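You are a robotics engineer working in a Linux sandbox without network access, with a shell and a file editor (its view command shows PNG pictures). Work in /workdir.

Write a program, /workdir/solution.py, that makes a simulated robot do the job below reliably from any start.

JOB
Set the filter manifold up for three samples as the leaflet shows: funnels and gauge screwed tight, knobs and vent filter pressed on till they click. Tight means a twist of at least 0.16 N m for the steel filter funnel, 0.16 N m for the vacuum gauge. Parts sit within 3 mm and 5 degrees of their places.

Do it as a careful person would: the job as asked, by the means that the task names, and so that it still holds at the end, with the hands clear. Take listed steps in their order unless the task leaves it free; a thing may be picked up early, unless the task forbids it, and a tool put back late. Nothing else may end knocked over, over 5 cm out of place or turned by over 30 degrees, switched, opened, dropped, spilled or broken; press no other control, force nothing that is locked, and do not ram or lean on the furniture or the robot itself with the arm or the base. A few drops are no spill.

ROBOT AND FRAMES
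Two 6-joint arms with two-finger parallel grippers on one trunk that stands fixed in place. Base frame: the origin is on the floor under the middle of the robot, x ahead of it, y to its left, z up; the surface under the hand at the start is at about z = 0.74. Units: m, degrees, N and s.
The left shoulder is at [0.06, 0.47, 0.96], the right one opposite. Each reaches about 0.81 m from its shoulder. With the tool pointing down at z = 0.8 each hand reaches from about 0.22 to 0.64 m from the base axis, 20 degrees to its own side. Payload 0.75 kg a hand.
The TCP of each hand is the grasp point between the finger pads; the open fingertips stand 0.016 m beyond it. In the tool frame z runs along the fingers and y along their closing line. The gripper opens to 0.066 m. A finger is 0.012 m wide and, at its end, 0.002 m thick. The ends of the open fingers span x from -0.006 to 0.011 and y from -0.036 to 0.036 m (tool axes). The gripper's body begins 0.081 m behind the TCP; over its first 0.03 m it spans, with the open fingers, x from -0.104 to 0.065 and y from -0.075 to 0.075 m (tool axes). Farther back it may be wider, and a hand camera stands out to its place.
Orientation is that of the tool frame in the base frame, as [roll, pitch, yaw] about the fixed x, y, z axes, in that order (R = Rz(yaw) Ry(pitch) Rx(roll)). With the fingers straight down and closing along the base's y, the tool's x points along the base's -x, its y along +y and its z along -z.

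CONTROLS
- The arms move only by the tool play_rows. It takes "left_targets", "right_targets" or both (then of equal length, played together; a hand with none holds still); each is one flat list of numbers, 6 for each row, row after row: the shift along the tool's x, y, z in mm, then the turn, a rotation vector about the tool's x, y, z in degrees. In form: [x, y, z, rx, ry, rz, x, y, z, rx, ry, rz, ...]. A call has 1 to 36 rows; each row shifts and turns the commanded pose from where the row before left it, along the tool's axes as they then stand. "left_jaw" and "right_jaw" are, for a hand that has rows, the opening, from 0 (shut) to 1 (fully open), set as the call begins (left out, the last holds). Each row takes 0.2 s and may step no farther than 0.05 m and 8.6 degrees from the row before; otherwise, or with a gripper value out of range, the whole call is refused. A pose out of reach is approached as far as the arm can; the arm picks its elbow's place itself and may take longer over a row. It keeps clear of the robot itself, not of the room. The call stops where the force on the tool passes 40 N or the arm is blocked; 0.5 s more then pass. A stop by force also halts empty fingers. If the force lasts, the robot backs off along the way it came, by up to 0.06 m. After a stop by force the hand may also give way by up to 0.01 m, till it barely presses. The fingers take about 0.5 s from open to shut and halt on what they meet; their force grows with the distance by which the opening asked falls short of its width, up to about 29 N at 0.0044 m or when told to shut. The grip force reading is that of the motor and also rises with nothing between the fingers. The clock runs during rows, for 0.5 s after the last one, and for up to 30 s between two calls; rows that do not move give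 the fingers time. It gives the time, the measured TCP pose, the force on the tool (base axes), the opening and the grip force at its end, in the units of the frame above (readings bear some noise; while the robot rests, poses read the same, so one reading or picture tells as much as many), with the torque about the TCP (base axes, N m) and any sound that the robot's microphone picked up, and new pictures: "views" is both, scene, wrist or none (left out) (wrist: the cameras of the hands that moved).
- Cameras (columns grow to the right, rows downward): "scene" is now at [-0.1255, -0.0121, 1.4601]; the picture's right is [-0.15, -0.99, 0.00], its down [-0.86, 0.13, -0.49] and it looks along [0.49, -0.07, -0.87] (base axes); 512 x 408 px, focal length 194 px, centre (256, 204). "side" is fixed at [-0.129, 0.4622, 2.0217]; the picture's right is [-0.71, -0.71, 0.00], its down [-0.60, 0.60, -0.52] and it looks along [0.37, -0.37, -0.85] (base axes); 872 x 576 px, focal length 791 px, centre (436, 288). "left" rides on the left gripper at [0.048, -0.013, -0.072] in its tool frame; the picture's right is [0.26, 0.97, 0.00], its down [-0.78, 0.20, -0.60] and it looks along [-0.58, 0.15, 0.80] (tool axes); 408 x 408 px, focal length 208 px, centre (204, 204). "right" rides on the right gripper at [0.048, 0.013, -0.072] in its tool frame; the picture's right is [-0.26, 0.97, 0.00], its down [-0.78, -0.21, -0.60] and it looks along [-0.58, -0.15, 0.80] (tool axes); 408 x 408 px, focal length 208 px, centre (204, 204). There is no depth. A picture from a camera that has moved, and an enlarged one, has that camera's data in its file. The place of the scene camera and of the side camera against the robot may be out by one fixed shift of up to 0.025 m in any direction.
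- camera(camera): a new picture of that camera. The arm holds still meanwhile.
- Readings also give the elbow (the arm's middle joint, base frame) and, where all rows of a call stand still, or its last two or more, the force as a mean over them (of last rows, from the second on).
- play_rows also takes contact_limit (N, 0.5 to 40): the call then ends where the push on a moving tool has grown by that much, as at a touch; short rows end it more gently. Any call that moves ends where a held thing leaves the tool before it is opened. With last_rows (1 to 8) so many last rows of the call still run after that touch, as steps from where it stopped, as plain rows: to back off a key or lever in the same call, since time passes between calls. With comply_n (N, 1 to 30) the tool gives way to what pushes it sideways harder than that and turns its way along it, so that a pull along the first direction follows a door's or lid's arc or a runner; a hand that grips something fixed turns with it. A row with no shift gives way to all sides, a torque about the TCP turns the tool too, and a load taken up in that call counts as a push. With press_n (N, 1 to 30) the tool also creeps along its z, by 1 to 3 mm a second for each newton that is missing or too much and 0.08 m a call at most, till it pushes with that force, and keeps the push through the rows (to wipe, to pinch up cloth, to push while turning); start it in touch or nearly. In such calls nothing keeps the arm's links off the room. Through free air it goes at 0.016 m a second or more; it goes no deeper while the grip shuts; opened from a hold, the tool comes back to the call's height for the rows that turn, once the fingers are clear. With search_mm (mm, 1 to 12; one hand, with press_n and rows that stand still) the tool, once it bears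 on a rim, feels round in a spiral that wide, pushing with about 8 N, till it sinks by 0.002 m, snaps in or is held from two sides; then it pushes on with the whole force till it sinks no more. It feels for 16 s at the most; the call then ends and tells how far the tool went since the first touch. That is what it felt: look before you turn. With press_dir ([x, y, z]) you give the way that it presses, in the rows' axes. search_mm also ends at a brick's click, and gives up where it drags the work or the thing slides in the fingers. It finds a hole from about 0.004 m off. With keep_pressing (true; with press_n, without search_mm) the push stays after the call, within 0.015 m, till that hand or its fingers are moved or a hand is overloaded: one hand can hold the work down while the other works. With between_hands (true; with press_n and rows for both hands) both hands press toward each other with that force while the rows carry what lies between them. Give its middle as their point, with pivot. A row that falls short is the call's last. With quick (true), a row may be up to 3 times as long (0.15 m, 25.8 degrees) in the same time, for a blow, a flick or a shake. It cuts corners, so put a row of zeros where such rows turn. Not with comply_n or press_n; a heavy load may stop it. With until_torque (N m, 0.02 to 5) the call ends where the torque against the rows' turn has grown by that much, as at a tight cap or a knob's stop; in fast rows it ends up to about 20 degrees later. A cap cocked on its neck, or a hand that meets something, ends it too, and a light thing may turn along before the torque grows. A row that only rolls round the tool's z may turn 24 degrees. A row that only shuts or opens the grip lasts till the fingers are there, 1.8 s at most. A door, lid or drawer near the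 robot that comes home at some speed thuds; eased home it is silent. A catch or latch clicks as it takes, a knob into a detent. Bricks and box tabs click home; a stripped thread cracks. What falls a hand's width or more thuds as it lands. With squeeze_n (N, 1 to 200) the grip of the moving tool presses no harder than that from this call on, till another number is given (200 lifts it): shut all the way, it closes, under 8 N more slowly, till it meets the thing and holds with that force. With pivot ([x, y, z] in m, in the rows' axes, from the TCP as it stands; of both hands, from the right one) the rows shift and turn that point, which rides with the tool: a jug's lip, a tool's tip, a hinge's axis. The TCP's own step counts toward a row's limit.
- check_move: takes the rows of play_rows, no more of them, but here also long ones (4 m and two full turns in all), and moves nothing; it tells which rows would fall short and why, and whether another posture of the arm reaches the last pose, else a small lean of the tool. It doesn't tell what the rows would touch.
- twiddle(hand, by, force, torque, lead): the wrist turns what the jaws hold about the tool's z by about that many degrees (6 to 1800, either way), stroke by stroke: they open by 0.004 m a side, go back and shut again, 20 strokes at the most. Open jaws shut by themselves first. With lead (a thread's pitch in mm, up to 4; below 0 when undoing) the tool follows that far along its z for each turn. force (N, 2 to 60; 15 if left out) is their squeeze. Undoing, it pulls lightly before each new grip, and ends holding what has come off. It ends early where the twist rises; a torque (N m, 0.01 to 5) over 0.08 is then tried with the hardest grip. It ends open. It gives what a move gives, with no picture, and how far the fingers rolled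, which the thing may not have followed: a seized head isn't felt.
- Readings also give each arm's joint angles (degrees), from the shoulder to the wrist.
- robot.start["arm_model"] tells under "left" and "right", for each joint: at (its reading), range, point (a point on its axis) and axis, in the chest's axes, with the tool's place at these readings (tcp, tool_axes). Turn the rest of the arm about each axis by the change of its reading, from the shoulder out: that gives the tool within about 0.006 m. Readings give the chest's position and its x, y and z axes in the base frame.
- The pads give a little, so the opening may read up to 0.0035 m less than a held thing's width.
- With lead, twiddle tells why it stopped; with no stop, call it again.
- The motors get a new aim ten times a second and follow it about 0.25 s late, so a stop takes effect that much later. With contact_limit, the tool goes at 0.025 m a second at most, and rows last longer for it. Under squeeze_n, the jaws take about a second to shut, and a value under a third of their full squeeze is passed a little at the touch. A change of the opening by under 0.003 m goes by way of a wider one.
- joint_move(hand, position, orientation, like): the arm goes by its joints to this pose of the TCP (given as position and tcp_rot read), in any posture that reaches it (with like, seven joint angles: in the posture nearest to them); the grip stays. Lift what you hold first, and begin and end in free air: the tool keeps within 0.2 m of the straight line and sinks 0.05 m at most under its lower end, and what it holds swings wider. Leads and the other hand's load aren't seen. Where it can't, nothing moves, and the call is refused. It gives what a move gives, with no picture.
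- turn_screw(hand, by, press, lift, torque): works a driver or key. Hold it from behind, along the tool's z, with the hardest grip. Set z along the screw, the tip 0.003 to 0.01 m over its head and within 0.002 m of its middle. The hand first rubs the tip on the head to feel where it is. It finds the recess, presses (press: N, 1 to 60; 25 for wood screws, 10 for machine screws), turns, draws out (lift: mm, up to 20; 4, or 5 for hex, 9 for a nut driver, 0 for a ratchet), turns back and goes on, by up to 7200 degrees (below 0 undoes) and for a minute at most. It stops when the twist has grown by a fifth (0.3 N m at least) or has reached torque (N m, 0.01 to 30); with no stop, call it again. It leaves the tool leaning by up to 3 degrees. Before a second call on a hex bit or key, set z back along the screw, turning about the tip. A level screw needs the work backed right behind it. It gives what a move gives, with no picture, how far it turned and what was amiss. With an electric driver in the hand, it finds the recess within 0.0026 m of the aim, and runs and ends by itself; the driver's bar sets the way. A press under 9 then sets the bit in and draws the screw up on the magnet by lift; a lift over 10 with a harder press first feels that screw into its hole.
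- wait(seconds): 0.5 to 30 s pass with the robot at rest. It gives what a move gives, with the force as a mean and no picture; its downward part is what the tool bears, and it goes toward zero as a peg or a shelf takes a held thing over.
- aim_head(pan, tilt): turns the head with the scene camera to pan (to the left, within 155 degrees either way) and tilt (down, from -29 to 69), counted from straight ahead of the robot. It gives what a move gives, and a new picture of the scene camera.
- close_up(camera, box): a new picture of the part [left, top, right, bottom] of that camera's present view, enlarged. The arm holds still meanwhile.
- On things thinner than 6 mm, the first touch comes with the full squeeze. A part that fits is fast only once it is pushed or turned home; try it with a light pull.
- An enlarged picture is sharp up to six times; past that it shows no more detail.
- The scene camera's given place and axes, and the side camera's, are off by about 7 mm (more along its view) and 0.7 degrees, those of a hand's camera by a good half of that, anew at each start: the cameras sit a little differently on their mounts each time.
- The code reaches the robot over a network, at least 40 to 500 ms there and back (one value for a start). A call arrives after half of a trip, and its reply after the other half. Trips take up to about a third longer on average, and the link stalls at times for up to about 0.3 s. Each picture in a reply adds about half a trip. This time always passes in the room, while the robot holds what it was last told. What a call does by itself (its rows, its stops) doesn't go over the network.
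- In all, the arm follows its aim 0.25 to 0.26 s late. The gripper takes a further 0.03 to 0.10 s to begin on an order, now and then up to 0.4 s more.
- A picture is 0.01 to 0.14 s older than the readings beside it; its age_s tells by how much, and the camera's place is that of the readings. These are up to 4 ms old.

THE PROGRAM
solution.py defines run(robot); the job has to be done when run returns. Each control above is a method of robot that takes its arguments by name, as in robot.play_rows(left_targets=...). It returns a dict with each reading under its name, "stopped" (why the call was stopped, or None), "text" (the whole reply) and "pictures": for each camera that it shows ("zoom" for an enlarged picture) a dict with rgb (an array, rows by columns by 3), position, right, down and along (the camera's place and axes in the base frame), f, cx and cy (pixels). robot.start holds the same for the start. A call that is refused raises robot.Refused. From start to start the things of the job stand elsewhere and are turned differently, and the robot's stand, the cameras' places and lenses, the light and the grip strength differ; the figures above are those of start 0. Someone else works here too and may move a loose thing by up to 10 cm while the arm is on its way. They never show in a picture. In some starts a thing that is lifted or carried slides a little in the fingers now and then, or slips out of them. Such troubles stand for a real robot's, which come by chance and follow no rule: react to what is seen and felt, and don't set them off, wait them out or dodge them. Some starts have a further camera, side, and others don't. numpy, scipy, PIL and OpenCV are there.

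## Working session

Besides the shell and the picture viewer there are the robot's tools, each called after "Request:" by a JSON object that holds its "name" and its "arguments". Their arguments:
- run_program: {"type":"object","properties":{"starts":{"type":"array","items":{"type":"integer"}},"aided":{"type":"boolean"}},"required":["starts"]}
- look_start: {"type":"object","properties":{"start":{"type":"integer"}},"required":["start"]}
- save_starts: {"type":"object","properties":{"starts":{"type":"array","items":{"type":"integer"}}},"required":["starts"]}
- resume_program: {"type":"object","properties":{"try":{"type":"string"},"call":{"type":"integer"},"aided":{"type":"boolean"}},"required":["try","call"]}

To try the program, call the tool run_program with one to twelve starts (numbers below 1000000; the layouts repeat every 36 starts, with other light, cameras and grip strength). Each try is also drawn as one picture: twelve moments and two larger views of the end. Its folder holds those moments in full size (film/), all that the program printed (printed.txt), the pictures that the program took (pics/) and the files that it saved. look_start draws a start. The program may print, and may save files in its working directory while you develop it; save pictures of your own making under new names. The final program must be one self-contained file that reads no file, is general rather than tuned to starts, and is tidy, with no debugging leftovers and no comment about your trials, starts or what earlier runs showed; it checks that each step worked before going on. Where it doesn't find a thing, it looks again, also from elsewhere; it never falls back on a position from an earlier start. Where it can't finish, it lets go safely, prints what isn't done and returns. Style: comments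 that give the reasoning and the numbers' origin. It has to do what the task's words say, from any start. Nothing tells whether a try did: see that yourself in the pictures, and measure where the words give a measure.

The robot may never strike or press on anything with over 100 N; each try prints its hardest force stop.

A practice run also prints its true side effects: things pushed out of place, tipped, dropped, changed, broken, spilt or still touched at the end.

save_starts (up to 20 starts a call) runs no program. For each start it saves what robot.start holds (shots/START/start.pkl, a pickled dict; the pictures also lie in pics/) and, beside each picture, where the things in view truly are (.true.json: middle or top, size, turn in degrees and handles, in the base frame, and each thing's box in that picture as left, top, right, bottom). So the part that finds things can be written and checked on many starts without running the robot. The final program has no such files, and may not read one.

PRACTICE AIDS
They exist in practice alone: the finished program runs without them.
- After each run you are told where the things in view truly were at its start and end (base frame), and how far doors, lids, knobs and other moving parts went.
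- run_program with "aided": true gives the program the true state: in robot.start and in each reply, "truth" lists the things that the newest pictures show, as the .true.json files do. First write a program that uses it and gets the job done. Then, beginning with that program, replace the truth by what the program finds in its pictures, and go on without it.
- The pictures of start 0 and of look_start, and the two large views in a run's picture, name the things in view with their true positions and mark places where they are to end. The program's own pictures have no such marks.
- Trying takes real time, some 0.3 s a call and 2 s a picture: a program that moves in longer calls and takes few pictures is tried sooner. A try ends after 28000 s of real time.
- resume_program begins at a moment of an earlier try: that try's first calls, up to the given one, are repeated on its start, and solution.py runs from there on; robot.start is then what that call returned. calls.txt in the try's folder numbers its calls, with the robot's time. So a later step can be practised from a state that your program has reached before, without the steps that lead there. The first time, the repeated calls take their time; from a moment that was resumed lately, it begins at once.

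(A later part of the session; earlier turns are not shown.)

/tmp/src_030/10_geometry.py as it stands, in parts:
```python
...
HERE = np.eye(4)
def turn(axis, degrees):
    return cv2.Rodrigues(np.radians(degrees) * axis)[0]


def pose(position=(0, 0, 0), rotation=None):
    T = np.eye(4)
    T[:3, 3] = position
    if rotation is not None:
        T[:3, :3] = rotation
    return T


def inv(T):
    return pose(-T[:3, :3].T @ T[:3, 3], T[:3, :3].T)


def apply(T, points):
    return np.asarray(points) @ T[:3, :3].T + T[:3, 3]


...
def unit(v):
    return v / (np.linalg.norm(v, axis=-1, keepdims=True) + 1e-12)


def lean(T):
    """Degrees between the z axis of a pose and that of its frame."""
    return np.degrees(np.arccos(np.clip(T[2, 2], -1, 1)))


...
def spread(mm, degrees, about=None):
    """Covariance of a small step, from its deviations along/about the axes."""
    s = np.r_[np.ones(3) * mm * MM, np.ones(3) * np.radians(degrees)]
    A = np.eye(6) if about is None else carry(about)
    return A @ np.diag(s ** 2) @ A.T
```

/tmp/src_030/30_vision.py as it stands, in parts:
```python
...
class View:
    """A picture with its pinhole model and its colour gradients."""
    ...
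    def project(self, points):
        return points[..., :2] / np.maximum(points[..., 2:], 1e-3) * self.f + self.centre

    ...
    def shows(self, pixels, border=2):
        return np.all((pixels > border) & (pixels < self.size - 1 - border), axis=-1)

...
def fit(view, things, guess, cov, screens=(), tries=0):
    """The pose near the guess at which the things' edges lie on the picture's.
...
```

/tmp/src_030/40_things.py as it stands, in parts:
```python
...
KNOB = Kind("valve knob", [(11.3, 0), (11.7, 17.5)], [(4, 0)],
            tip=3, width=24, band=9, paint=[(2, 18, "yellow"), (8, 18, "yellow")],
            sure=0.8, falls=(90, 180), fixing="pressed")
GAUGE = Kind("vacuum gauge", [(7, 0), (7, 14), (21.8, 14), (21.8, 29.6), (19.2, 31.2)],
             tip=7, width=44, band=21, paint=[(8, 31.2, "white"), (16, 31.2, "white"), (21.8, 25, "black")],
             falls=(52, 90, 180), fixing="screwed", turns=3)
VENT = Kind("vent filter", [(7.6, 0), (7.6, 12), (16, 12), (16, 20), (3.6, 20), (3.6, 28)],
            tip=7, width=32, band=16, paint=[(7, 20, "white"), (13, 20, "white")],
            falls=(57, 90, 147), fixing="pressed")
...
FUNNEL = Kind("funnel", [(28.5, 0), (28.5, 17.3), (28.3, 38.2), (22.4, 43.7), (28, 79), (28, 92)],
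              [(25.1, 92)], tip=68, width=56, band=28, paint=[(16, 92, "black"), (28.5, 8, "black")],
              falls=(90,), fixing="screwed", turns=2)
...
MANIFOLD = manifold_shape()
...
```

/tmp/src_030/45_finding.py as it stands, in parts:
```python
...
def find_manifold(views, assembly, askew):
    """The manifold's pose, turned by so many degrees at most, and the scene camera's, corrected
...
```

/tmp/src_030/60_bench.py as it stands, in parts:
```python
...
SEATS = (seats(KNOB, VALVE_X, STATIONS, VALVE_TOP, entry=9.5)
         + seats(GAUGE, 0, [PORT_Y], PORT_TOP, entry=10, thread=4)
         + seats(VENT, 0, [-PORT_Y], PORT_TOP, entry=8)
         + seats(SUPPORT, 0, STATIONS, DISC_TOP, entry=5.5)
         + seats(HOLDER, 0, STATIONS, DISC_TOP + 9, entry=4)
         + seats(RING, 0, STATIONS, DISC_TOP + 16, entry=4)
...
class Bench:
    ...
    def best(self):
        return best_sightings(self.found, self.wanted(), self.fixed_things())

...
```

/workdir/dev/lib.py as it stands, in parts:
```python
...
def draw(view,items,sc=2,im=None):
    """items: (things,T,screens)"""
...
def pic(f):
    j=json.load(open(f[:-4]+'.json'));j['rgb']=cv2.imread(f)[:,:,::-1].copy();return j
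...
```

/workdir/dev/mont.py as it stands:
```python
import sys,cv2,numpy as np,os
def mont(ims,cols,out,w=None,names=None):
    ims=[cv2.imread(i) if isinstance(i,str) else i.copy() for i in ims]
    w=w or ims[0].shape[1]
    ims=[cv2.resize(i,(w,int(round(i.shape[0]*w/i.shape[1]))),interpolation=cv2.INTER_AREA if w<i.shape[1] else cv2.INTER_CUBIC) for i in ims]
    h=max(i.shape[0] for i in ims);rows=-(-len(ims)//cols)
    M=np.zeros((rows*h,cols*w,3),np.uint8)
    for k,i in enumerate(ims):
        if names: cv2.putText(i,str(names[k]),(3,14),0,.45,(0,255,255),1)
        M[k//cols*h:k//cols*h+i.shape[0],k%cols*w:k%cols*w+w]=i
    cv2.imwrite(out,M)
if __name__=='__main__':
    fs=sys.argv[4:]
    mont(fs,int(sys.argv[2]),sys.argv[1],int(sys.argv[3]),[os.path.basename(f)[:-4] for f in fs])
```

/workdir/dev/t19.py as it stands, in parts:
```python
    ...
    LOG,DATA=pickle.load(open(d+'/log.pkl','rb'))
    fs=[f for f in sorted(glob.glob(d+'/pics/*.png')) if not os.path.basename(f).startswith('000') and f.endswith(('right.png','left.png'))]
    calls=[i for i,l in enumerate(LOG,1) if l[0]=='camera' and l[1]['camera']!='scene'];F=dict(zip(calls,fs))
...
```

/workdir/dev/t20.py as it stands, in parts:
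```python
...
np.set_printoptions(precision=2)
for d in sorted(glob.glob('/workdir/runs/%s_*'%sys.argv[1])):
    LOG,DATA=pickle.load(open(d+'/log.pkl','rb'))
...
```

View /workdir/runs/032_start32/film.png

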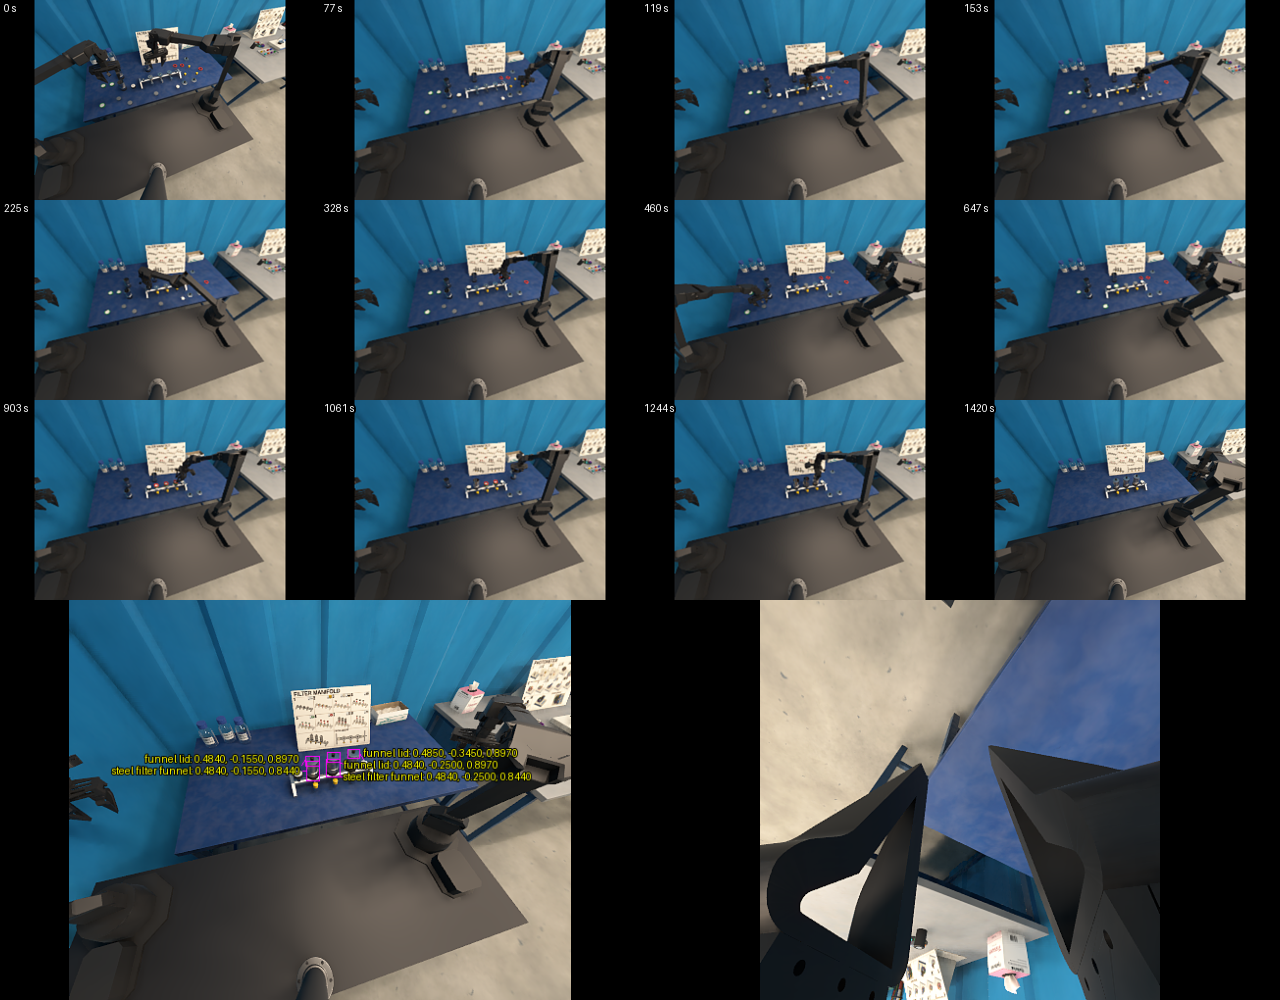

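```bash
cd /workdir && cat dev/lib.py | head -60; cat dev/t32.py | head -30; cat src/30_vision.py | sed -n 1,199p
```

```text
import os
os.environ['OMP_NUM_THREADS']=os.environ['OPENBLAS_NUM_THREADS']='1'
import glob,pickle,sys,os,time,json
for _f in sorted(glob.glob(os.environ.get('SRC','/workdir/src')+'/[0-8]*.py')): exec(compile(open(_f).read(),_f,'exec'))
sys.path.insert(0,'/workdir/dev')
from mont import mont
np.set_printoptions(precision=4,suppress=True,linewidth=200)
def draw(view,items,sc=2,im=None):
    """items: (things,T,screens)"""
    if im is None: im=cv2.resize(view.rgb[:,:,::-1],None,fx=sc,fy=sc,interpolation=cv2.INTER_CUBIC)
    for things,T,screens in items:
        p,w=outline(view,things,T,screens)
        if not len(p): continue
        at,n=view.trace(T,p,w);m=view.edge_offsets(at,n,2)
        for a,k in zip(at,m):
            cv2.circle(im,tuple(np.rint(((a+.5)*sc-.5)*16).astype(int)),10,(0,255,0) if abs(k)<.8 else (255,0,255),-1,cv2.LINE_8,4)
    return im
I=np.eye(4)

def tcp(r,side): return pose(r[side+'_position'],Rotation.from_euler('xyz',r[side+'_tcp_rot'],degrees=True).as_matrix())
U=np.array([1e3,1e3,1e3,57.3,57.3,57.3])
def pics(d,LOG):
    fs=[f for f in sorted(glob.glob(d+'/pics/*.png'),key=lambda f:int(os.path.basename(f).split('_')[0])) if not os.path.basename(f).startswith('000')]
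    ns=[i+1 for i,(n,kw,r) in enumerate(LOG) if n in('camera','close_up','aim_head')]
    if len(fs)!=len(ns): print('pics',len(fs),len(ns))
    return dict(zip(ns,fs))
def pic(f):
    j=json.load(open(f[:-4]+'.json'));j['rgb']=cv2.imread(f)[:,:,::-1].copy();return j
KINDS=(KNOB, GAUGE, VENT, SUPPORT, HOLDER, RING, FUNNEL, LID)
from replay import *
def load(f):
    D=pickle.load(open(f,'rb'));b=Bench(None);b.manifold,b.camera,b.walls,b.filled=D['M'],D['cam'],D['walls'],SEATS[:D['filled']]
    for p,c,T in D['looks']: b.scan([View(p)],c,[] if T is None else [(fingers(.066),T)])
    return b
def idx(b,s): return next(i for i,l in enumerate(b.looks) if l[0] is s.view)
def show(b,s): return '%s %.2f (%d,%d) v%d'%(short(s.kind),s.score,*apply(s.pose,s.kind.middle)[:2]*1e3,idx(b,s))+(' t%d h%d'%(lean(s.pose),np.degrees(np.arctan2(s.pose[1,2],s.pose[0,2]))) if lean(s.pose)>1 else '')
def crop(s,size=300):
    T=inv(s.camera)@s.pose;im=draw(s.view,[([(s.kind.shape,HERE)],T,[])]);return cv2.getRectSubPix(im,(size,size),tuple(2*s.view.project(apply(T,s.kind.middle))))
if __name__=='__main__':
    ims=[]
    for f in sorted(glob.glob('looks/*.pkl')):
        b=load(f);all_=b.found;best=b.best()
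        b.found=[s for s in all_ if idx(b,s)<6];scene=b.best()
        new=[s for s in best if not any(s.kind is t.kind and norm(s.pose[:3,3]-t.pose[:3,3])<.012 for t in scene)]
        lost=[s for s in scene if not any(s.kind is t.kind and norm(s.pose[:3,3]-t.pose[:3,3])<.012 for t in best)]
        print(f[6:-4],'NEW',[show(b,s) for s in new],'LOST',[show(b,s) for s in lost]);ims+=[crop(s,200) for s in new]
    mont(ims[:18],6,'/tmp/a.png',200)
# --------------------------------------------------------------------------
# Fitting shapes to the edges in a picture
# --------------------------------------------------------------------------

# Bounds on red less green and on blue less green, both over the brightness, and
# on the brightness: wide enough for shade, glare and a colour cast.
COLOURS = {
    "yellow": ((-0.12, -1, 70), (0.3, -0.13, 255)),
    "red": ((0.3, -0.2, 60), (1, 0.15, 255)),
    "green": ((-1, -1, 40), (-0.2, -0.1, 255)),
    "white": ((-0.1, -0.12, 150), (0.1, 0.1, 255)),
    "grey": ((-0.1, -0.1, 80), (0.15, 0.09, 235)),
    "black": ((-0.2, -0.12, 0), (0.15, 0.18, 105)),
    "steel": ((-0.3, -0.12, 85), (0.1, 0.19, 255)),
    "table": ((-0.3, 0.17, 45), (-0.02, 0.5, 255)),
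}


class View:
    """A picture with its pinhole model and its colour gradients."""

    def __init__(self, picture):
        self.rgb = np.asarray(picture["rgb"])
        self.f = picture["f"]
        # Pixel centres lie half a pixel inside the corner that cx, cy count from.
        self.centre = np.array([picture["cx"], picture["cy"]]) - 0.5
        self.size = np.array(self.rgb.shape[1::-1])
        axes = np.c_[picture["right"], picture["down"], picture["along"]]
        self.told = pose(picture["position"], Rotation.from_matrix(axes).as_matrix())
        # The square root gives edges in the shade as much say as those in the glare.
        tone = cv2.GaussianBlur(np.sqrt(self.rgb.astype(np.float32) + 10), (0, 0), 0.8)
        self.gx = cv2.Scharr(tone, cv2.CV_32F, 1, 0) / 32
        self.gy = cv2.Scharr(tone, cv2.CV_32F, 0, 1) / 32
        self.power = (self.gx ** 2 + self.gy ** 2).sum(2)
        # Most pixels are on no edge, so the median gradient is the grain.
        self.faint = max(0.2, 2.5 * float(np.sqrt(np.median(self.power))))

    @cached_property
    def colours(self):
        """For each colour, a picture that is 1 where it shows and 0 elsewhere."""
        r, g, b = cv2.split(cv2.GaussianBlur(self.rgb.astype(np.float32), (0, 0), 0.7))
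        bright = np.maximum(r, np.maximum(g, b)).clip(0, 255)
        shade = np.dstack([(r - g) / (bright + 20), (b - g) / (bright + 20), bright])
        found = {name: cv2.inRange(shade, *bounds) / np.float32(255) for name, bounds in COLOURS.items()}
        # Glare may bleach a knob's top. A dark spot in the yellow is the bore in its underside.
        patch = np.ones((11, 11))
        yellow = np.where(g > 248, cv2.dilate(found["yellow"], patch, iterations=2), found["yellow"])
        found["yellow"] = yellow * (bright > 0.85 * cv2.morphologyEx(bright, cv2.MORPH_CLOSE, patch))
        return found | {"not " + name: 1 - found[name] for name in ("table", "green")}

    def project(self, points):
        return points[..., :2] / np.maximum(points[..., 2:], 1e-3) * self.f + self.centre

    def ray(self, pixel):
        return np.r_[(np.asarray(pixel) - self.centre) / self.f, 1]

    def shows(self, pixels, border=2):
        return np.all((pixels > border) & (pixels < self.size - 1 - border), axis=-1)

    def trace(self, T, points, ways):
        """Pixels of edge points at the pose T, and the edges' normals there."""
        at = self.project(apply(T, points))
        way = unit(self.project(apply(T, points + ways * 1e-4)) - at)
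        return at, np.c_[-way[:, 1], way[:, 0]]

    def edge_offsets(self, at, normals, reach):
        """How far along each normal the likeliest edge lies; nan for none."""
        steps = np.arange(-reach - 1, reach + 1.01, 0.5)
        grid = at[:, None] + normals[:, None] * steps[:, None]
        gx, gy = sample(self.gx, grid), sample(self.gy, grid)
        nx, ny = normals[:, 0, None, None], normals[:, 1, None, None]
        across = norm(gx * nx + gy * ny, axis=2)
        along = norm(gy * nx - gx * ny, axis=2)[:, 2:-2]
        mid = across[:, 2:-2]
        peak = ((mid >= across[:, 1:-3]) & (mid > across[:, 3:-1])
                & (mid > self.faint) & (along < 0.6 * mid))
        worth = peak * mid / (mid + 2 * self.faint) * np.exp(-(steps[2:-2] / reach) ** 2)
        i, k = np.arange(len(at)), worth.argmax(1) + 2
        a, b, c = across[i, k - 2], across[i, k], across[i, k + 2]
        fine = np.clip(0.5 * (c - a) / np.maximum(2 * b - a - c, 1e-6), -0.5, 0.5)
        return np.where(peak.any(1), steps[k] + fine, np.nan)

    @cached_property
    def field(self):
        """Edge directions as doubled angles, so that dark-to-light and
        light-to-dark count alike: polished steel shows both."""
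        scale = 1 / (self.power + (2 * self.faint) ** 2)
        field = np.dstack([(self.gx ** 2 - self.gy ** 2).sum(2) * scale,
                           2 * (self.gx * self.gy).sum(2) * scale])
        # Less its surroundings: the broad sheen along a tube is no edge.
        return cv2.GaussianBlur(field, (0, 0), 1.2) - 0.8 * cv2.GaussianBlur(field, (0, 0), 5)

    def shift_scores(self, at, normals, reach):
        """How well the points lie on like edges, for each shift within reach."""
        pad = cv2.split(cv2.copyMakeBorder(self.field, *[reach] * 4, cv2.BORDER_CONSTANT))
        n = 2 * reach + 1
        score = np.zeros((n, n), np.float32)
        inside = self.shows(at)
        for (u, v), (x, y) in zip(np.rint(at[inside]).astype(int), normals[inside].tolist()):
            score += pad[0][v:v + n, u:u + n] * (x * x - y * y)
            score += pad[1][v:v + n, u:u + n] * (2 * x * y)
        return score / len(at)


def sample(image, pixels):
    return cv2.remap(image, pixels.astype(np.float32), None, cv2.INTER_LINEAR,
                     borderMode=cv2.BORDER_REPLICATE)


def peaks(score, apart, count):
    """The highest local maxima, as ((column, row), value)."""
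    rows, cols = np.nonzero(score == cv2.dilate(score, np.ones((2 * apart + 1,) * 2, np.uint8)))
    order = np.argsort(-score[rows, cols])[:count]
    return [(np.array([cols[i], rows[i]]), float(score[rows[i], cols[i]])) for i in order]


# T: the things' frame in the camera's; cov: its covariance in the things'
# frame; share: the part of their visible edges that was found; count: how many
# edge points that is; surprise: deviations between the guess and the fit.
Fit = namedtuple("Fit", "T cov share count surprise")


def outline(view, things, T, screens=(), pixels=3.0):
    """Edge points of the things that the view should show, pixels apart.
    screens are other things, posed in the camera's frame, that may be in the way."""
    eye = inv(T)[:3, 3]
    near = min(norm(apply(P, body.frame[:3, 3]) - eye) if isinstance(body, Turned)
               else norm(apply(P, body.corners[0]) - eye)
               for shape, P in things for body in shape)
    points, ways = visible_edges(things, eye, max(0.5 * MM, pixels * near / view.f))
    ahead = apply(T, points)
    keep = (ahead[:, 2] > 0.015) & view.shows(view.project(ahead))
    keep[keep] = ~hidden_by(screens, np.zeros(3), ahead[keep], 1.2 * MM)
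    return points[keep], ways[keep]


def refine(view, points, ways, T, guess, cov, reaches):
    """Gauss-Newton on the distances to the nearest edges, held by the guess."""
    hold = np.linalg.inv(cov)
    # Neighbouring points err alike, so that a whole outline is worth about 40
    # independent readings of 0.35 px.
    worth = min(1.0, 40 / len(points)) / 0.35 ** 2
    for reach in reaches:
        at, normals = view.trace(T, points, ways)
        miss = view.edge_offsets(at, normals, reach)
        found = np.isfinite(miss)
        miss, p, n = miss[found], points[found], normals[found]
        c = apply(T, p)
        push = np.c_[n, -(n * c[:, :2]).sum(1) / c[:, 2]] * (view.f / c[:, 2:]) @ T[:3, :3]
        J = np.c_[push, np.cross(p, push)]
        off = to_step(inv(guess) @ T)
        step = np.zeros(6)
        for _ in range(4):
            w = worth / (1 + ((miss - J @ step) / (0.4 * reach)) ** 2) ** 2
            info = hold + J.T @ (J * w[:, None])
            step = np.linalg.solve(info, J.T @ (w * miss) - hold @ off)
        T = T @ to_pose(step)
    count = int((abs(miss - J @ step) < 0.8).sum())
    off = to_step(inv(guess) @ T)
    return Fit(T, np.linalg.inv(info), count / len(points), count, np.sqrt(off @ hold @ off))


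def fit(view, things, guess, cov, screens=(), tries=0):
    """The pose near the guess at which the things' edges lie on the picture's.
    With tries, so many poses drawn from the covariance are slid over the picture
    first, and the best of them compete."""
    nothing = Fit(guess, cov, 0.0, 0, 0.0)
    points, ways = outline(view, things, guess, screens, 5.0)
    if len(points) < 8:
        return nothing
    starts = [guess]
    if tries:
        middle = points.mean(0)
        at = view.project(apply(guess, middle))
        J = np.array([view.project(apply(guess @ to_pose(e * 1e-5), middle)) - at
                      for e in np.eye(6)]).T / 1e-5
        scatter = J @ cov @ J.T
        reach = int(np.clip(3 * np.sqrt(scatter.diagonal().max()), 6, 60))
        # A shift in the picture is made by the step that the covariance finds cheapest.
        gain = cov @ J.T @ np.linalg.inv(scatter)
        draws = np.random.default_rng(0).standard_normal((tries, 6)) @ np.linalg.cholesky(cov).T
        draws[0] = 0

        def slide(step):
            score = view.shift_scores(*view.trace(guess @ to_pose(step), points, ways), reach)
            return [(value, step + gain @ (spot - reach)) for spot, value in peaks(score, 4, 2)]

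        slid = sorted((s for step in draws - draws @ (gain @ J).T for s in slide(step)), key=lambda s: -s[0])
        # From close by an outline changes as it shifts, so the very best is slid once more.
        steps = [step for _, step in slid[:2 + tries // 6]] + [step for _, step in slide(slid[0][1])]
        starts += [guess @ to_pose(step) for step in steps]
    rough = [refine(view, points, ways, T, guess, cov, (6, 5, 4, 3, 2.5)) for T in starts]
    best = max(rough, key=lambda r: r.share - 0.002 * r.surprise ** 2)
    points, ways = outline(view, things, best.T, screens)
    if len(points) < 8:
        return nothing
    return refine(view, points, ways, best.T, guess, cov, (4, 3, 2.5, 2, 2))
```

```bash
cd /workdir && cat src/50_arm.py; cat runs/032_start32/pics/$(ls runs/032_start32/pics | tail -2 | head -1)
```

```text
# --------------------------------------------------------------------------
# The arms
# --------------------------------------------------------------------------

# From robot.start["arm_model"]. Joints: base turn, shoulder, elbow, forearm
# roll, wrist bend, tool roll. Poses here count from the shoulder.
UPPER_ARM, FOREARM, HAND = np.array([0.05955, 0, 0.3]), 0.3, 0.1997
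JOINT_RANGE = np.array([(-120, -100, 27, -80, 14, -165), (120, 69.3, 172, 80, 122, 165)])
DOWN = np.diag([-1.0, 1, -1])
FLANGE = turn(Y, -90) @ DOWN


def forward(q):
    R = turn(Z, q[0]) @ turn(Y, q[1])
    elbow = R @ UPPER_ARM
    R = R @ turn(Y, q[2] - 90)
    wrist = elbow + R[:, 0] * FOREARM
    R = R @ turn(X, q[3]) @ turn(Y, q[4]) @ turn(X, q[5])
    return pose(wrist + R[:, 0] * HAND, R @ FLANGE)


def inverse(T):
    """The elbow-up joints for a pose. Out of reach, the arm comes out stretched,
    which is beyond JOINT_RANGE."""
    wrist = T[:3, 3] - HAND * T[:3, 2]
    a, d = norm(UPPER_ARM), norm(wrist)
    base, rise, crook, upper, lower = np.degrees([
        np.arctan2(wrist[1], wrist[0]), np.arcsin(wrist[2] / d), np.arcsin(UPPER_ARM[2] / a),
        np.arccos(min(1, (a * a + d * d - FOREARM ** 2) / (2 * a * d))),
        np.arccos(min(1, (FOREARM ** 2 + d * d - a * a) / (2 * FOREARM * d)))])
    shoulder, slope = crook - rise - upper, lower - rise
    R = (turn(Z, base) @ turn(Y, slope)).T @ T[:3, :3] @ FLANGE.T
    hand = np.arctan2(R[1, 0], -R[2, 0]), np.arccos(R[0, 0].clip(-1, 1)), np.arctan2(R[0, 1], R[0, 2])
    return np.r_[base, shoulder, slope + 90 - shoulder, np.degrees(hand)]


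def in_range(q):
    return bool(np.all((q >= JOINT_RANGE[0]) & (q <= JOINT_RANGE[1])))


def row_length(a, b):
    """The step between two postures, as a share of what a row may hold (50 mm, 0.15 rad)."""
    step = to_step(inv(forward(a)) @ forward(b))
    return max(norm(step[:3]) / 0.05, norm(step[3:]) / 0.15)


def row_ends(length):
    """The shares of a way, so many full rows long, at which its rows end. They
    start gently and die away, so that no joint coasts beyond where it is led."""
    left, step = [0.0], 0.012
    while left[-1] < length or len(left) < 2:
        left.append(left[-1] + step)
        step = min(2.2 * step, 1, max(0.2, 0.55 * (length - left[-1])))
    return 1 - np.array(left[-2::-1]) / left[-1]


class Arm:
    """One arm: where its tool truly is, and how to get it to a true pose."""

    # What the joints' offsets leave unexplained; it changes with the posture.
    SLACK = spread(1.0, 0.25)

    def __init__(self, robot, side):
        self.robot, self.side = robot, side
        self.sign = 1 if side == "left" else -1
        self.shoulder = SHOULDER * (1, self.sign, 1)
        # Drawn in and turned aside, out of the scene camera's view of the table.
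        self.parked = np.array([8 if side == "left" else -45, -18, 121, 0, 77, 0])
        # The camera's stated place on the hand, till find_camera knows better.
        self.mount = pose((0.0483, -self.sign * 0.0128, -0.072),
                          turn(Z, self.sign * 165.18) @ turn(Y, 36.64) @ turn(Z, -90))
        # A Kalman filter learns from the hand camera how the readings err: the
        # shoulder's shift against the scene camera's frame (m), an offset for
        # each joint (degrees), and the slack. The doubts begin as wide as the stated errors.
        self.errors = np.zeros(15)
        self.cov = block_diag(np.diag(np.square([0.018, 0.018, 0.005, 0.8, 1, 1, 3, 3, 3])), self.SLACK)
        # What moves have taught about sag and play, beyond the usual values.
        self.more_sag, self.more_play = np.zeros(6), np.zeros(6)
        self.load = None  # the part in the fingers,
        self.held = None  # its pose in the tool frame,
        self.grip = None  # and the grip by which it was taken
        self.q, self.last_view, self.heard = None, None, ""
        self.note(robot.start)
        self.lose_aim()

    # ---- Readings and what they truly mean

    def note(self, reply):
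        self.reply = reply
        self.heard += str(reply.get("heard", ""))
        rotation = Rotation.from_euler("xyz", reply[self.side + "_tcp_rot"], degrees=True).as_matrix()
        q = inverse(pose(reply[self.side + "_position"] - self.shoulder, rotation))
        if self.q is not None:
            # What was learnt of the slack fades over some 60 degrees of joint travel.
            kept = np.exp(-norm(q - self.q) / 60)
            fade = np.r_[np.ones(9), np.full(6, kept)]
            self.errors *= fade
            self.cov *= np.outer(fade, fade)
            self.cov[9:, 9:] += (1 - kept ** 2) * self.SLACK
        self.q = q
        self.opening = reply[self.side + "_grip_width"]

    def true_pose(self, q, errors=None):
        errors = self.errors if errors is None else errors
        return pose(self.shoulder + errors[:3]) @ forward(q + errors[3:9]) @ to_pose(errors[9:])

    def joints(self, T):
        T = pose(-self.shoulder - self.errors[:3]) @ T @ inv(to_pose(self.errors[9:]))
        return inverse(T) - self.errors[3:9]

    @property
    def tool(self):
        return self.true_pose(self.q)

    @property
    def camera(self):
        return self.tool @ self.mount

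    @property
    def twist(self):
        """The torque that resists a clockwise turn, seen from above."""
        return -np.dot(self.reply[self.side + "_ft_torque"], self.tool[:3, 2])

    @property
    def click(self):
        """The last sound of a snap fit: "snap" as it takes, "pop" as it comes loose."""
        sounds = [word for word in ("snap", "pop") if word in self.heard]
        return max(sounds, key=self.heard.rfind, default=None)

    # ---- Looking

    def view(self):
        self.last_view = View(self.robot.camera(camera=self.side)["pictures"][self.side])
        return self.last_view

    def find_camera(self, views):
        """Finds how the camera sits on the hand, from where it sees the fingers. Their
        long edges also fit from 7 mm too near or too far, so several distances compete."""
        guesses = [self.mount @ pose(Z * back * MM) for back in (-12, -4, 4, 12)]
        fits = [fit(view, [(fingers(self.opening), HERE)], inv(T), spread(4, 0.3, T), tries=120)
                for view, T in product(views, guesses)]
        best = max(fits, key=lambda f: f.share)
        if best.share < 0.65:
            raise Trouble(f"the {self.side} camera does not show the fingers")
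        self.mount = inv(best.T)

    def screens(self, things):
        """The fingers, their load and these things, in the camera's frame."""
        own = [(fingers(self.opening), HERE)] + ([(self.load.kind.shape, self.held)] if self.load else [])
        hand, world = inv(self.mount), inv(self.camera)
        return [(shape, hand @ T) for shape, T in own] + [(shape, world @ T) for shape, T in things]

    def sway(self, T):
        """How each of the filter's errors seems to move a thing at T."""
        back = inv(self.tool)
        steps = [to_step(back @ self.true_pose(self.q, self.errors + 1e-5 * e)) for e in np.eye(15)]
        return -carry(inv(back @ T)) @ np.transpose(steps) / 1e-5

    def sight(self, view, things, T, doubt, others, tries):
        """Fits things that are believed at T, give or take the covariance doubt."""
        J = self.sway(T)
        cov = J @ self.cov @ J.T + doubt
        return fit(view, things, inv(self.camera) @ T, cov, self.screens(others), tries)

    def learn(self, f, T, doubt):
        """Takes the arm's share of what a sighting showed; gives the things' new pose."""
        J = self.sway(T)
        before = J @ self.cov @ J.T + doubt
        gain = self.cov @ J.T @ np.linalg.inv(before)
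        self.errors = self.errors + gain @ to_step(inv(T) @ self.camera @ f.T)
        self.cov = self.cov - gain @ (before - f.cov) @ gain.T
        self.cov = (self.cov + self.cov.T) / 2
        return self.camera @ f.T

    # ---- Moving

    def sag(self, q):
        """Degrees by which the joints hang beyond their aim; the shoulder's grows with the reach."""
        return self.more_sag + (0, 2.35 * norm(forward(q)[:2, 3]), 0.5, 0, 0, 0)

    def play(self, q):
        """Degrees by which friction stops the joints short of where they would hang."""
        return self.more_play + (0.22, 1.45 * norm(forward(q)[:2, 3]), 0.48, 0.12, 0.15, 0.25)

    def lose_aim(self):
        """Assumes the aim under which the joints would rest where they are."""
        self.aim, self.aim_known = self.q - self.sag(self.q), False

    def set_aim(self, q):
        """Rows count from the pose last commanded, which no reading tells and a
        stop changes. A joint move to a pose close by makes it known again."""
        T = forward(q)
        # The readings count seven joints, of which the third is idle, and mirror the left arm's.
        like = np.insert(q * (-self.sign, 1, 1, -self.sign, 1, -self.sign), 2, 0)
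        self.note(self.robot.joint_move(
            hand=self.side, position=(T[:3, 3] + self.shoulder).tolist(), like=like.tolist(),
            orientation=Rotation.from_matrix(T[:3, :3]).as_euler("xyz", degrees=True).tolist()))
        self.aim, self.aim_known = q, True

    def rows(self, aims, opening=None, **options):
        """Plays one row to each of these joint aims; tells whether all were played."""
        if opening is not None:
            options[self.side + "_jaw"] = min(1.0, opening / FULLY_OPEN)
        # A row that is too long is split.
        aims = [q for a, b in zip([self.aim, *aims], aims)
                for q in np.linspace(a, b, 2 + int(row_length(a, b) / 0.97))[1:]]
        for first in range(0, len(aims), 36):
            some = list(aims[first:first + 36])
            poses = [forward(q) for q in [self.aim] + some]
            steps = np.array([to_step(inv(a) @ b) for a, b in zip(poses, poses[1:])])
            targets = np.c_[steps[:, :3] / MM, np.degrees(steps[:, 3:])]
            options[self.side + "_targets"] = targets.ravel().tolist()
            self.note(self.robot.play_rows(**options))
            self.aim = some[-1]
            if self.reply["stopped"] or "out of reach" in self.reply["text"]:
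                self.lose_aim()
                return False
        return True

    def leads(self, stops):
        """The aims that lead the joints to these stops, each from ahead by its
        play, after one that takes the play up; and the ways that they last pull."""
        if not self.aim_known:
            self.relax()
        pull, aims = np.zeros(6), []
        for before, q in zip([self.q, *stops], stops):
            pull = np.clip(pull + (q - before) / 0.03, -1, 1)
            if not aims:
                aims.append(before - self.sag(before) + pull * self.play(before))
            aims.append(q - self.sag(q) + pull * self.play(q))
        return aims, pull

    def follow(self, path, free=True, **options):
        """Follows a path of joints at three quarters of full speed."""
        path = np.vstack([self.q, path])
        way = np.cumsum([0] + [row_length(a, b) / 0.75 for a, b in zip(path, path[1:])])
        ends = row_ends(way[-1]) * way[-1]
        aims, pull = self.leads(np.transpose([np.interp(ends, way, joint) for joint in path.T]))
        if not self.rows(aims, **options):
            raise Trouble(f"the {self.side} hand was stopped: {self.reply['stopped'] or 'out of reach'}")
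        if free:
            # In free air the miss corrects sag and play, but only in part, since friction scatters.
            miss = np.clip(self.q - path[-1], -1, 1)
            self.more_sag = np.clip(self.more_sag + 0.45 * miss * abs(pull), -2, 2)
            self.more_play = np.clip(self.more_play - 0.12 * miss * pull, -0.12, 0.4)

    def line(self, goal, start=None):
        """The joints along the straight way to a pose."""
        start = self.tool if start is None else start
        step = to_step(inv(start) @ goal)
        count = 1 + int(max(norm(step[:3]) / 0.008, norm(step[3:]) / 0.07))
        return [self.joints(start @ to_pose(step * (i + 1) / count)) for i in range(count)]

    def move(self, goal, **options):
        self.follow(self.line(goal), **options)

    def steer(self, goal, within, free=True):
        """Friction makes small moves miss by a millimetre or so; this goes on till
        the miss is within so many mm, sideways and in height, or the tool bears on something."""
        # In free air a stretched arm can hunt to and fro by 4 mm, so later tries settle for less.
        for leeway in (1, 1, 1, 1.4, 1.8, 2.2, 2.6) if free else (1, 1, 1, 1):
            self.move(goal, free=free)
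            miss = (self.tool - goal)[:3, 3] / MM / leeway
            # Friction alone reads up to 15 N.
            borne = miss[2] > 0 and self.reply[self.side + "_wrist_force"][2] > 20
            if borne or (norm(miss[:2]) < within[0] and abs(miss[2]) < within[1]):
                break

    def press(self, newtons, rows):
        """Pushes straight down, then eases off to the aim that would just have led the tool there.
        Eased off any more, the arm may pull by 4 N, which opens a snap fit."""
        self.rows([self.aim] * rows, press_n=newtons, press_dir=(-self.tool[2, :3]).tolist())
        aims, _ = self.leads([self.joints(raised(self.tool, -0.5 * MM))])
        self.set_aim(aims[0])

    def relax(self):
        """Takes all push and twist off the tool."""
        self.lose_aim()
        self.set_aim(self.aim)

    def jaws(self, opening, squeeze=200):
        """Still rows cover the gripper's delay and its travel, which is slower under a limit."""
        if not self.aim_known:
            self.relax()
        self.rows([self.aim] * (3 if squeeze == 200 else 5), opening, squeeze_n=squeeze)

    def grips(self, kind):
        """The pads give, so that the opening reads some 1.5 mm under the width."""
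        return abs(self.opening + 1.5 * MM - kind.width) < 4 * MM


{"position": [0.4088, -0.353, 0.9938], "right": [0.0342, 0.9863, 0.1609], "down": [0.5088, -0.1558, 0.8467], "along": [0.8602, 0.053, -0.5072], "f": 208.4, "cx": 204.0, "cy": 204.0, "age_s": 0.082}
```

```bash
cd /workdir/dev && cat > t72.py <<'EOF'
# independent end check from the late hand pictures of an unaided run: each visible part is fitted on its own
from lib import *
def check(d,last=45):
    fs=[f for f in sorted(glob.glob(d+'/pics/*.png'),key=lambda f:int(os.path.basename(f).split('_')[0]))]
    zooms=[View(pic(f)) for f in fs if 'zoom' in f][:6]
    M,cam=find_manifold(zooms,[(MANIFOLD,HERE)],12)
    hands=[f for f in fs if f.endswith(('left.png','right.png'))][-last:]
    seats_=[s for s in SEATS if s.kind in(KNOB,GAUGE,VENT,FUNNEL)];R={i:[] for i in range(len(seats_))};best={}
    for j,f in enumerate(hands):
        v=View(pic(f));g=inv(v.told)@M
        base=[(MANIFOLD,HERE)]
        late=j>=len(hands)-14
        asm=base+[(s.kind.shape,s.pose) for s in seats_ if late or s.kind is not FUNNEL]
        side=1 if f.endswith('left.png') else -1
        mount=pose((0.0483,-side*0.0128,-0.072),turn(Z,side*165.18)@turn(Y,36.64)@turn(Z,-90))
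        m=fit(v,asm,g,spread(12,3,inv(g)),[],tries=150)
        if m.share<.42 or m.count<250: continue
        for i,s in enumerate(seats_):
            if s.kind is FUNNEL and not late: continue
            scr=[(sh,m.T@T) for sh,T in asm if T is not s.pose]
            p=fit(v,[(s.kind.shape,HERE)],m.T@s.pose,spread(2,3),scr,tries=20)
            if p.share>.5 and p.count>30:
                off=inv(m.T@s.pose)@p.T;R[i].append(np.r_[(apply(off,s.kind.middle)-s.kind.middle)*1e3,lean(off)])
                if s.kind in(GAUGE,VENT) and p.count>best.get(s.kind,(0,))[0]:
                    best[s.kind]=(p.count,cv2.getRectSubPix(draw(v,[([(s.kind.shape,HERE)],m.T@s.pose,scr)]),(240,240),tuple(2*v.project(apply(m.T@s.pose,s.kind.middle)))))
    print(d[-7:],' | '.join('%s %s'%(seats_[i].kind.name.split()[-1][:3],'-' if not r else '%.1fmm %.1fd n%d'%(norm(np.median(r,0)[:3]),np.median(r,0)[3],len(r))) for i,r in R.items()),flush=True)
    for k in (GAUGE,VENT):
        im=best.get(k,(0,np.zeros((240,240,3),np.uint8)))[1];cv2.putText(im,d.split('start')[-1],(4,20),0,.7,(0,255,255),2);cv2.imwrite('/tmp/end_%s_%s.png'%(d.split('/')[-1],k.name[:3]),im)
if __name__=='__main__':
    from multiprocessing import Pool
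    ds=sorted(glob.glob('/workdir/runs/%s_*'%sys.argv[1]))
    Pool(2).map(check,ds,1)
    mont([cv2.imread(f) for f in sorted(glob.glob('/tmp/end_%s_*.png'%sys.argv[1]))],6,'/tmp/a.png',220)
EOF
time python t72.py 032
```

```text
start27 kno 0.4mm 1.6d n3 | kno 0.9mm 1.1d n1 | kno - | gau 0.7mm 1.4d n6 | fil - | fun - | fun 1.5mm 0.4d n4 | fun 0.2mm 0.2d n4
start26 kno 1.9mm 1.5d n6 | kno 2.3mm 0.9d n5 | kno - | gau 1.4mm 1.8d n5 | fil 4.3mm 1.4d n4 | fun 3.1mm 0.5d n1 | fun - | fun 0.2mm 0.3d n4
start29 kno 1.6mm 0.5d n2 | kno 1.7mm 2.2d n5 | kno 2.0mm 1.5d n3 | gau 0.4mm 0.3d n9 | fil 0.2mm 1.2d n4 | fun 2.1mm 0.8d n2 | fun 0.3mm 0.5d n5 | fun 0.7mm 0.1d n4
start28 kno 1.5mm 1.2d n3 | kno 0.6mm 1.4d n3 | kno 1.4mm 2.4d n2 | gau 0.5mm 1.2d n9 | fil 2.1mm 0.9d n3 | fun 2.1mm 0.8d n3 | fun 0.4mm 0.3d n7 | fun 0.6mm 0.2d n7
start31 kno 0.9mm 1.5d n1 | kno 2.7mm 3.0d n1 | kno 1.2mm 0.7d n1 | gau 0.3mm 0.8d n8 | fil 1.8mm 0.3d n4 | fun 2.0mm 0.2d n4 | fun 0.4mm 0.4d n7 | fun 0.8mm 0.4d n6
start30 kno 0.4mm 1.7d n3 | kno 0.7mm 1.3d n4 | kno 1.3mm 1.5d n3 | gau 0.4mm 1.9d n6 | fil 3.7mm 2.9d n1 | fun 2.2mm 0.4d n2 | fun 0.1mm 0.2d n3 | fun 0.1mm 0.2d n4
start32 kno 0.8mm 1.1d n5 | kno 0.3mm 1.3d n6 | kno 0.6mm 3.7d n1 | gau 0.8mm 1.4d n7 | fil 1.5mm 1.1d n6 | fun 2.5mm 0.6d n2 | fun 0.2mm 0.2d n3 | fun 0.2mm 0.2d n3
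start33 kno 2.3mm 0.6d n5 | kno 1.8mm 0.8d n7 | kno - | gau 1.1mm 2.1d n6 | fil 4.8mm 1.3d n3 | fun - | fun 0.1mm 0.2d n3 | fun 0.1mm 0.2d n3
start34 kno 0.8mm 0.5d n2 | kno 1.7mm 0.9d n1 | kno 0.7mm 0.3d n1 | gau 0.6mm 1.1d n8 | fil 0.4mm 3.5d n2 | fun 2.2mm 0.7d n3 | fun 0.4mm 0.4d n5 | fun 0.4mm 0.2d n3
start35 kno 0.2mm 1.4d n4 | kno 0.3mm 0.4d n5 | kno 0.3mm 1.0d n6 | gau 0.3mm 0.9d n11 | fil 1.3mm 3.0d n4 | fun - | fun 0.4mm 0.5d n3 | fun 0.3mm 0.5d n4
real	5m22.803s
user	10m18.688s
sys	0m9.183s
```

View /tmp/a.png

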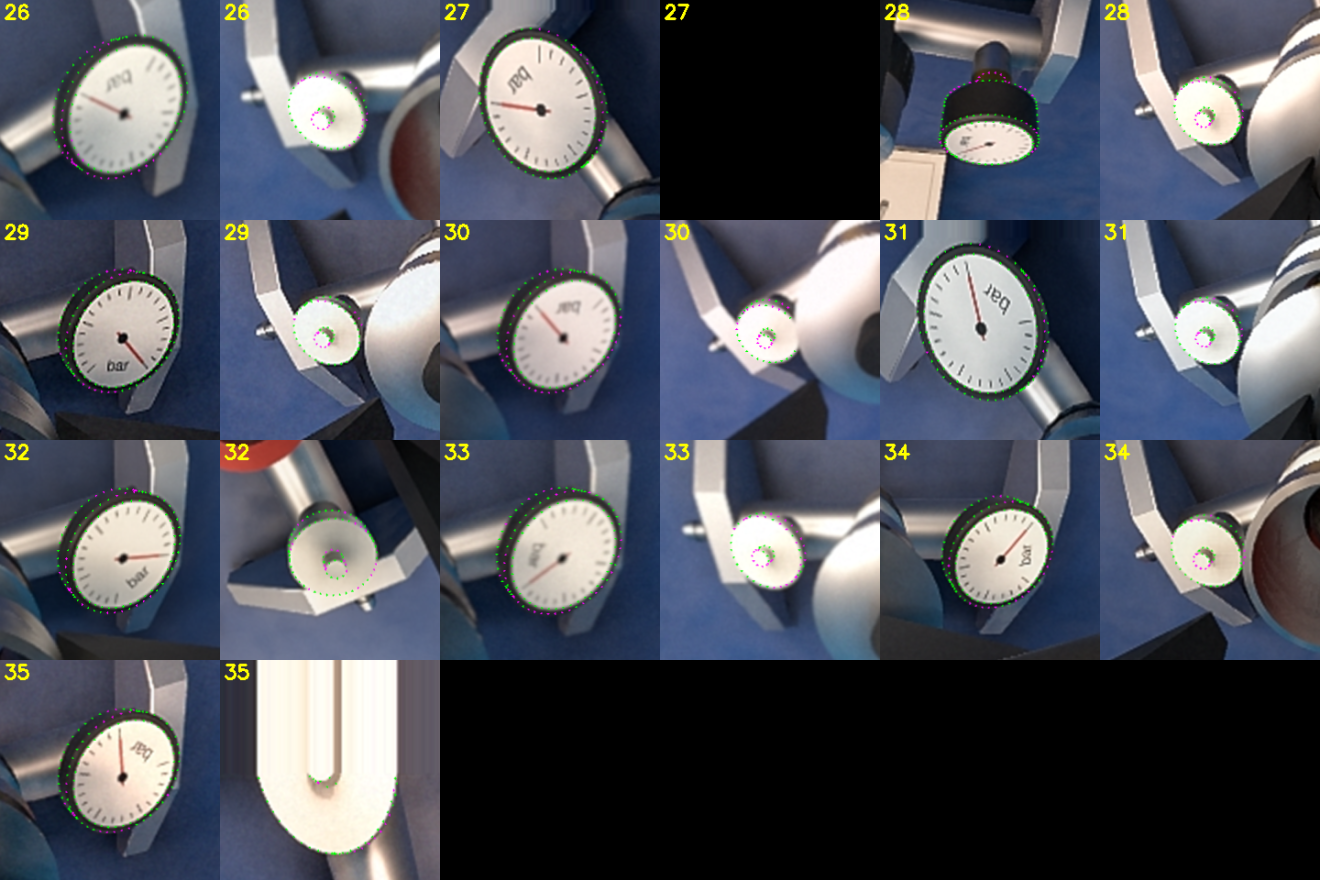

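```bash
cd /workdir/dev && cat > t73.py <<'EOF'
# the vent filter in every close hand picture
from lib import *
def check(d):
    fs=[f for f in sorted(glob.glob(d+'/pics/*.png'),key=lambda f:int(os.path.basename(f).split('_')[0]))]
    zooms=[View(pic(f)) for f in fs if 'zoom' in f][:6]
    M,cam=find_manifold(zooms,[(MANIFOLD,HERE)],12);s=SEATS[4];out=[]
    for f in [f for f in fs if f.endswith(('left.png','right.png'))][25:]:
        v=View(pic(f));g=inv(v.told)@M;c=apply(g@s.pose,VENT.middle)
        if norm(c)>.22 or c[2]<.03 or not v.shows(v.project(c),30): continue
        m=fit(v,[(MANIFOLD,HERE)]+[(k.kind.shape,k.pose) for k in SEATS[:4]],g,spread(12,3,inv(g)),[],tries=120)
        if m.share<.33 or m.count<200: continue
        p=fit(v,[(VENT.shape,HERE)],m.T@s.pose,spread(2,3),[(MANIFOLD,m.T)],tries=20)
        if p.share<.45: continue
        off=inv(m.T@s.pose)@p.T;eye=inv(m.T@s.pose)[:3,3]-VENT.middle;e=(apply(off,VENT.middle)-VENT.middle)*1e3
        # height alone free: the stem fixes the axis
        h=fit(v,[(VENT.shape,HERE)],m.T@s.pose,spread((.05,.05,3),.1),[(MANIFOLD,m.T)],tries=10)
        out.append('  %s dist %3.0f slant %2.0f msh %.2f off %s along-ray %.1f across %.1f | z only %.1f'%(os.path.basename(f)[:3],norm(eye)*1e3,np.degrees(np.arccos(unit(eye)[2])),m.share,e.round(1),e@unit(eye),norm(np.cross(e,unit(eye))),(inv(m.T@s.pose)@h.T)[2,3]*1e3))
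    print(d[-7:]+'\n'+'\n'.join(out[:4]+out[4:][-3:]),flush=True)
if __name__=='__main__':
    from multiprocessing import Pool
    Pool(2).map(check,['/workdir/runs/032_start%s'%s for s in sys.argv[1:]],1)
EOF
time python t73.py 26 27 30 33 32
```

```text
start27
  205 dist 111 slant 27 msh 0.44 off [ 0.3  0.6 12.4] along-ray 10.8 across 6.1 | z only 13.2
  213 dist 128 slant 23 msh 0.52 off [0.1 0.1 0.4] along-ray 0.3 across 0.3 | z only 0.6
  278 dist 128 slant 27 msh 0.35 off [-0.4  0.2  1.1] along-ray 1.2 across 0.2 | z only 0.3
  286 dist 130 slant 27 msh 0.38 off [-0.2  0.2  0.8] along-ray 0.8 across 0.1 | z only 0.4
  384 dist 137 slant 26 msh 0.34 off [-0.2  0.3  1. ] along-ray 1.0 across 0.1 | z only 0.4
  391 dist 136 slant 26 msh 0.35 off [-0.6  0.3  1.8] along-ray 1.9 across 0.3 | z only 0.3
start26
  193 dist  99 slant 27 msh 0.39 off [-0.3  1.1 11. ] along-ray 9.3 across 5.9 | z only 12.2
  205 dist 121 slant 23 msh 0.46 off [ 0.1 -0.3  1.3] along-ray 1.3 across 0.3 | z only 0.8
  401 dist 161 slant 52 msh 0.51 off [0.2 1.1 0.9] along-ray 1.4 across 0.5 | z only 0.1
  632 dist 196 slant 26 msh 0.40 off [-1.1  2.   4.1] along-ray 4.7 across 0.3 | z only 0.3
  679 dist 192 slant 32 msh 0.35 off [-1.  -0.   0.8] along-ray 1.0 across 0.8 | z only -0.3
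start30
  168 dist 100 slant 39 msh 0.41 off [ 2.2  0.3 13.1] along-ray 9.8 across 9.0 | z only -0.3
  175 dist 119 slant 33 msh 0.49 off [ 0.  -0.5  1.2] along-ray 1.3 across 0.3 | z only 0.6
  224 dist 221 slant 65 msh 0.54 off [0.2 0.1 0.4] along-ray 0.2 across 0.4 | z only 0.0
  325 dist 130 slant 27 msh 0.34 off [-0.5  0.5  1.2] along-ray 1.4 across 0.1 | z only 0.2
  332 dist 126 slant 27 msh 0.33 off [-0.3  0.4  1.1] along-ray 1.2 across 0.1 | z only 0.2
  493 dist 196 slant 18 msh 0.33 off [-0.5  0.6  3.1] along-ray 3.2 across 0.3 | z only 1.1
start33
  169 dist  99 slant 31 msh 0.35 off [-0.5 -0.2 11.5] along-ray 10.0 across 5.6 | z only 11.0
  177 dist 119 slant 24 msh 0.45 off [-0.  -0.2  1. ] along-ray 1.0 across 0.2 | z only 0.6
  630 dist 212 slant 24 msh 0.40 off [-0.9  1.9  4.5] along-ray 5.0 across 0.3 | z only 0.4
  632 dist 198 slant 27 msh 0.40 off [-0.8  1.6  3.4] along-ray 3.8 across 0.2 | z only 0.1
  638 dist 213 slant 25 msh 0.39 off [-0.8  2.1  4.4] along-ray 4.9 across 0.5 | z only 0.2
start32
  154 dist 105 slant 26 msh 0.43 off [ 0.3  0.3 11.8] along-ray 10.5 across 5.5 | z only 12.4
  163 dist 126 slant 22 msh 0.54 off [-0.  -0.1  0.9] along-ray 0.9 across 0.2 | z only 0.9
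  173 dist 138 slant 19 msh 0.67 off [0.1 0.3 1.9] along-ray 1.9 across 0.3 | z only 0.7
  175 dist 133 slant 21 msh 0.66 off [0.2 0.3 1.7] along-ray 1.7 across 0.3 | z only 0.5
  427 dist 157 slant 26 msh 0.34 off [ 0.7 -1.4 -0.6] along-ray -1.1 across 1.3 | z only 2.7
  437 dist 156 slant 29 msh 0.47 off [-0.2  0.6  0.8] along-ray 1.0 across 0.3 | z only -0.0
  604 dist 211 slant 29 msh 0.44 off [-0.1  0.1  1.3] along-ray 1.2 across 0.5 | z only 1.1
real	2m2.317s
user	3m21.714s
sys	0m8.559s
```

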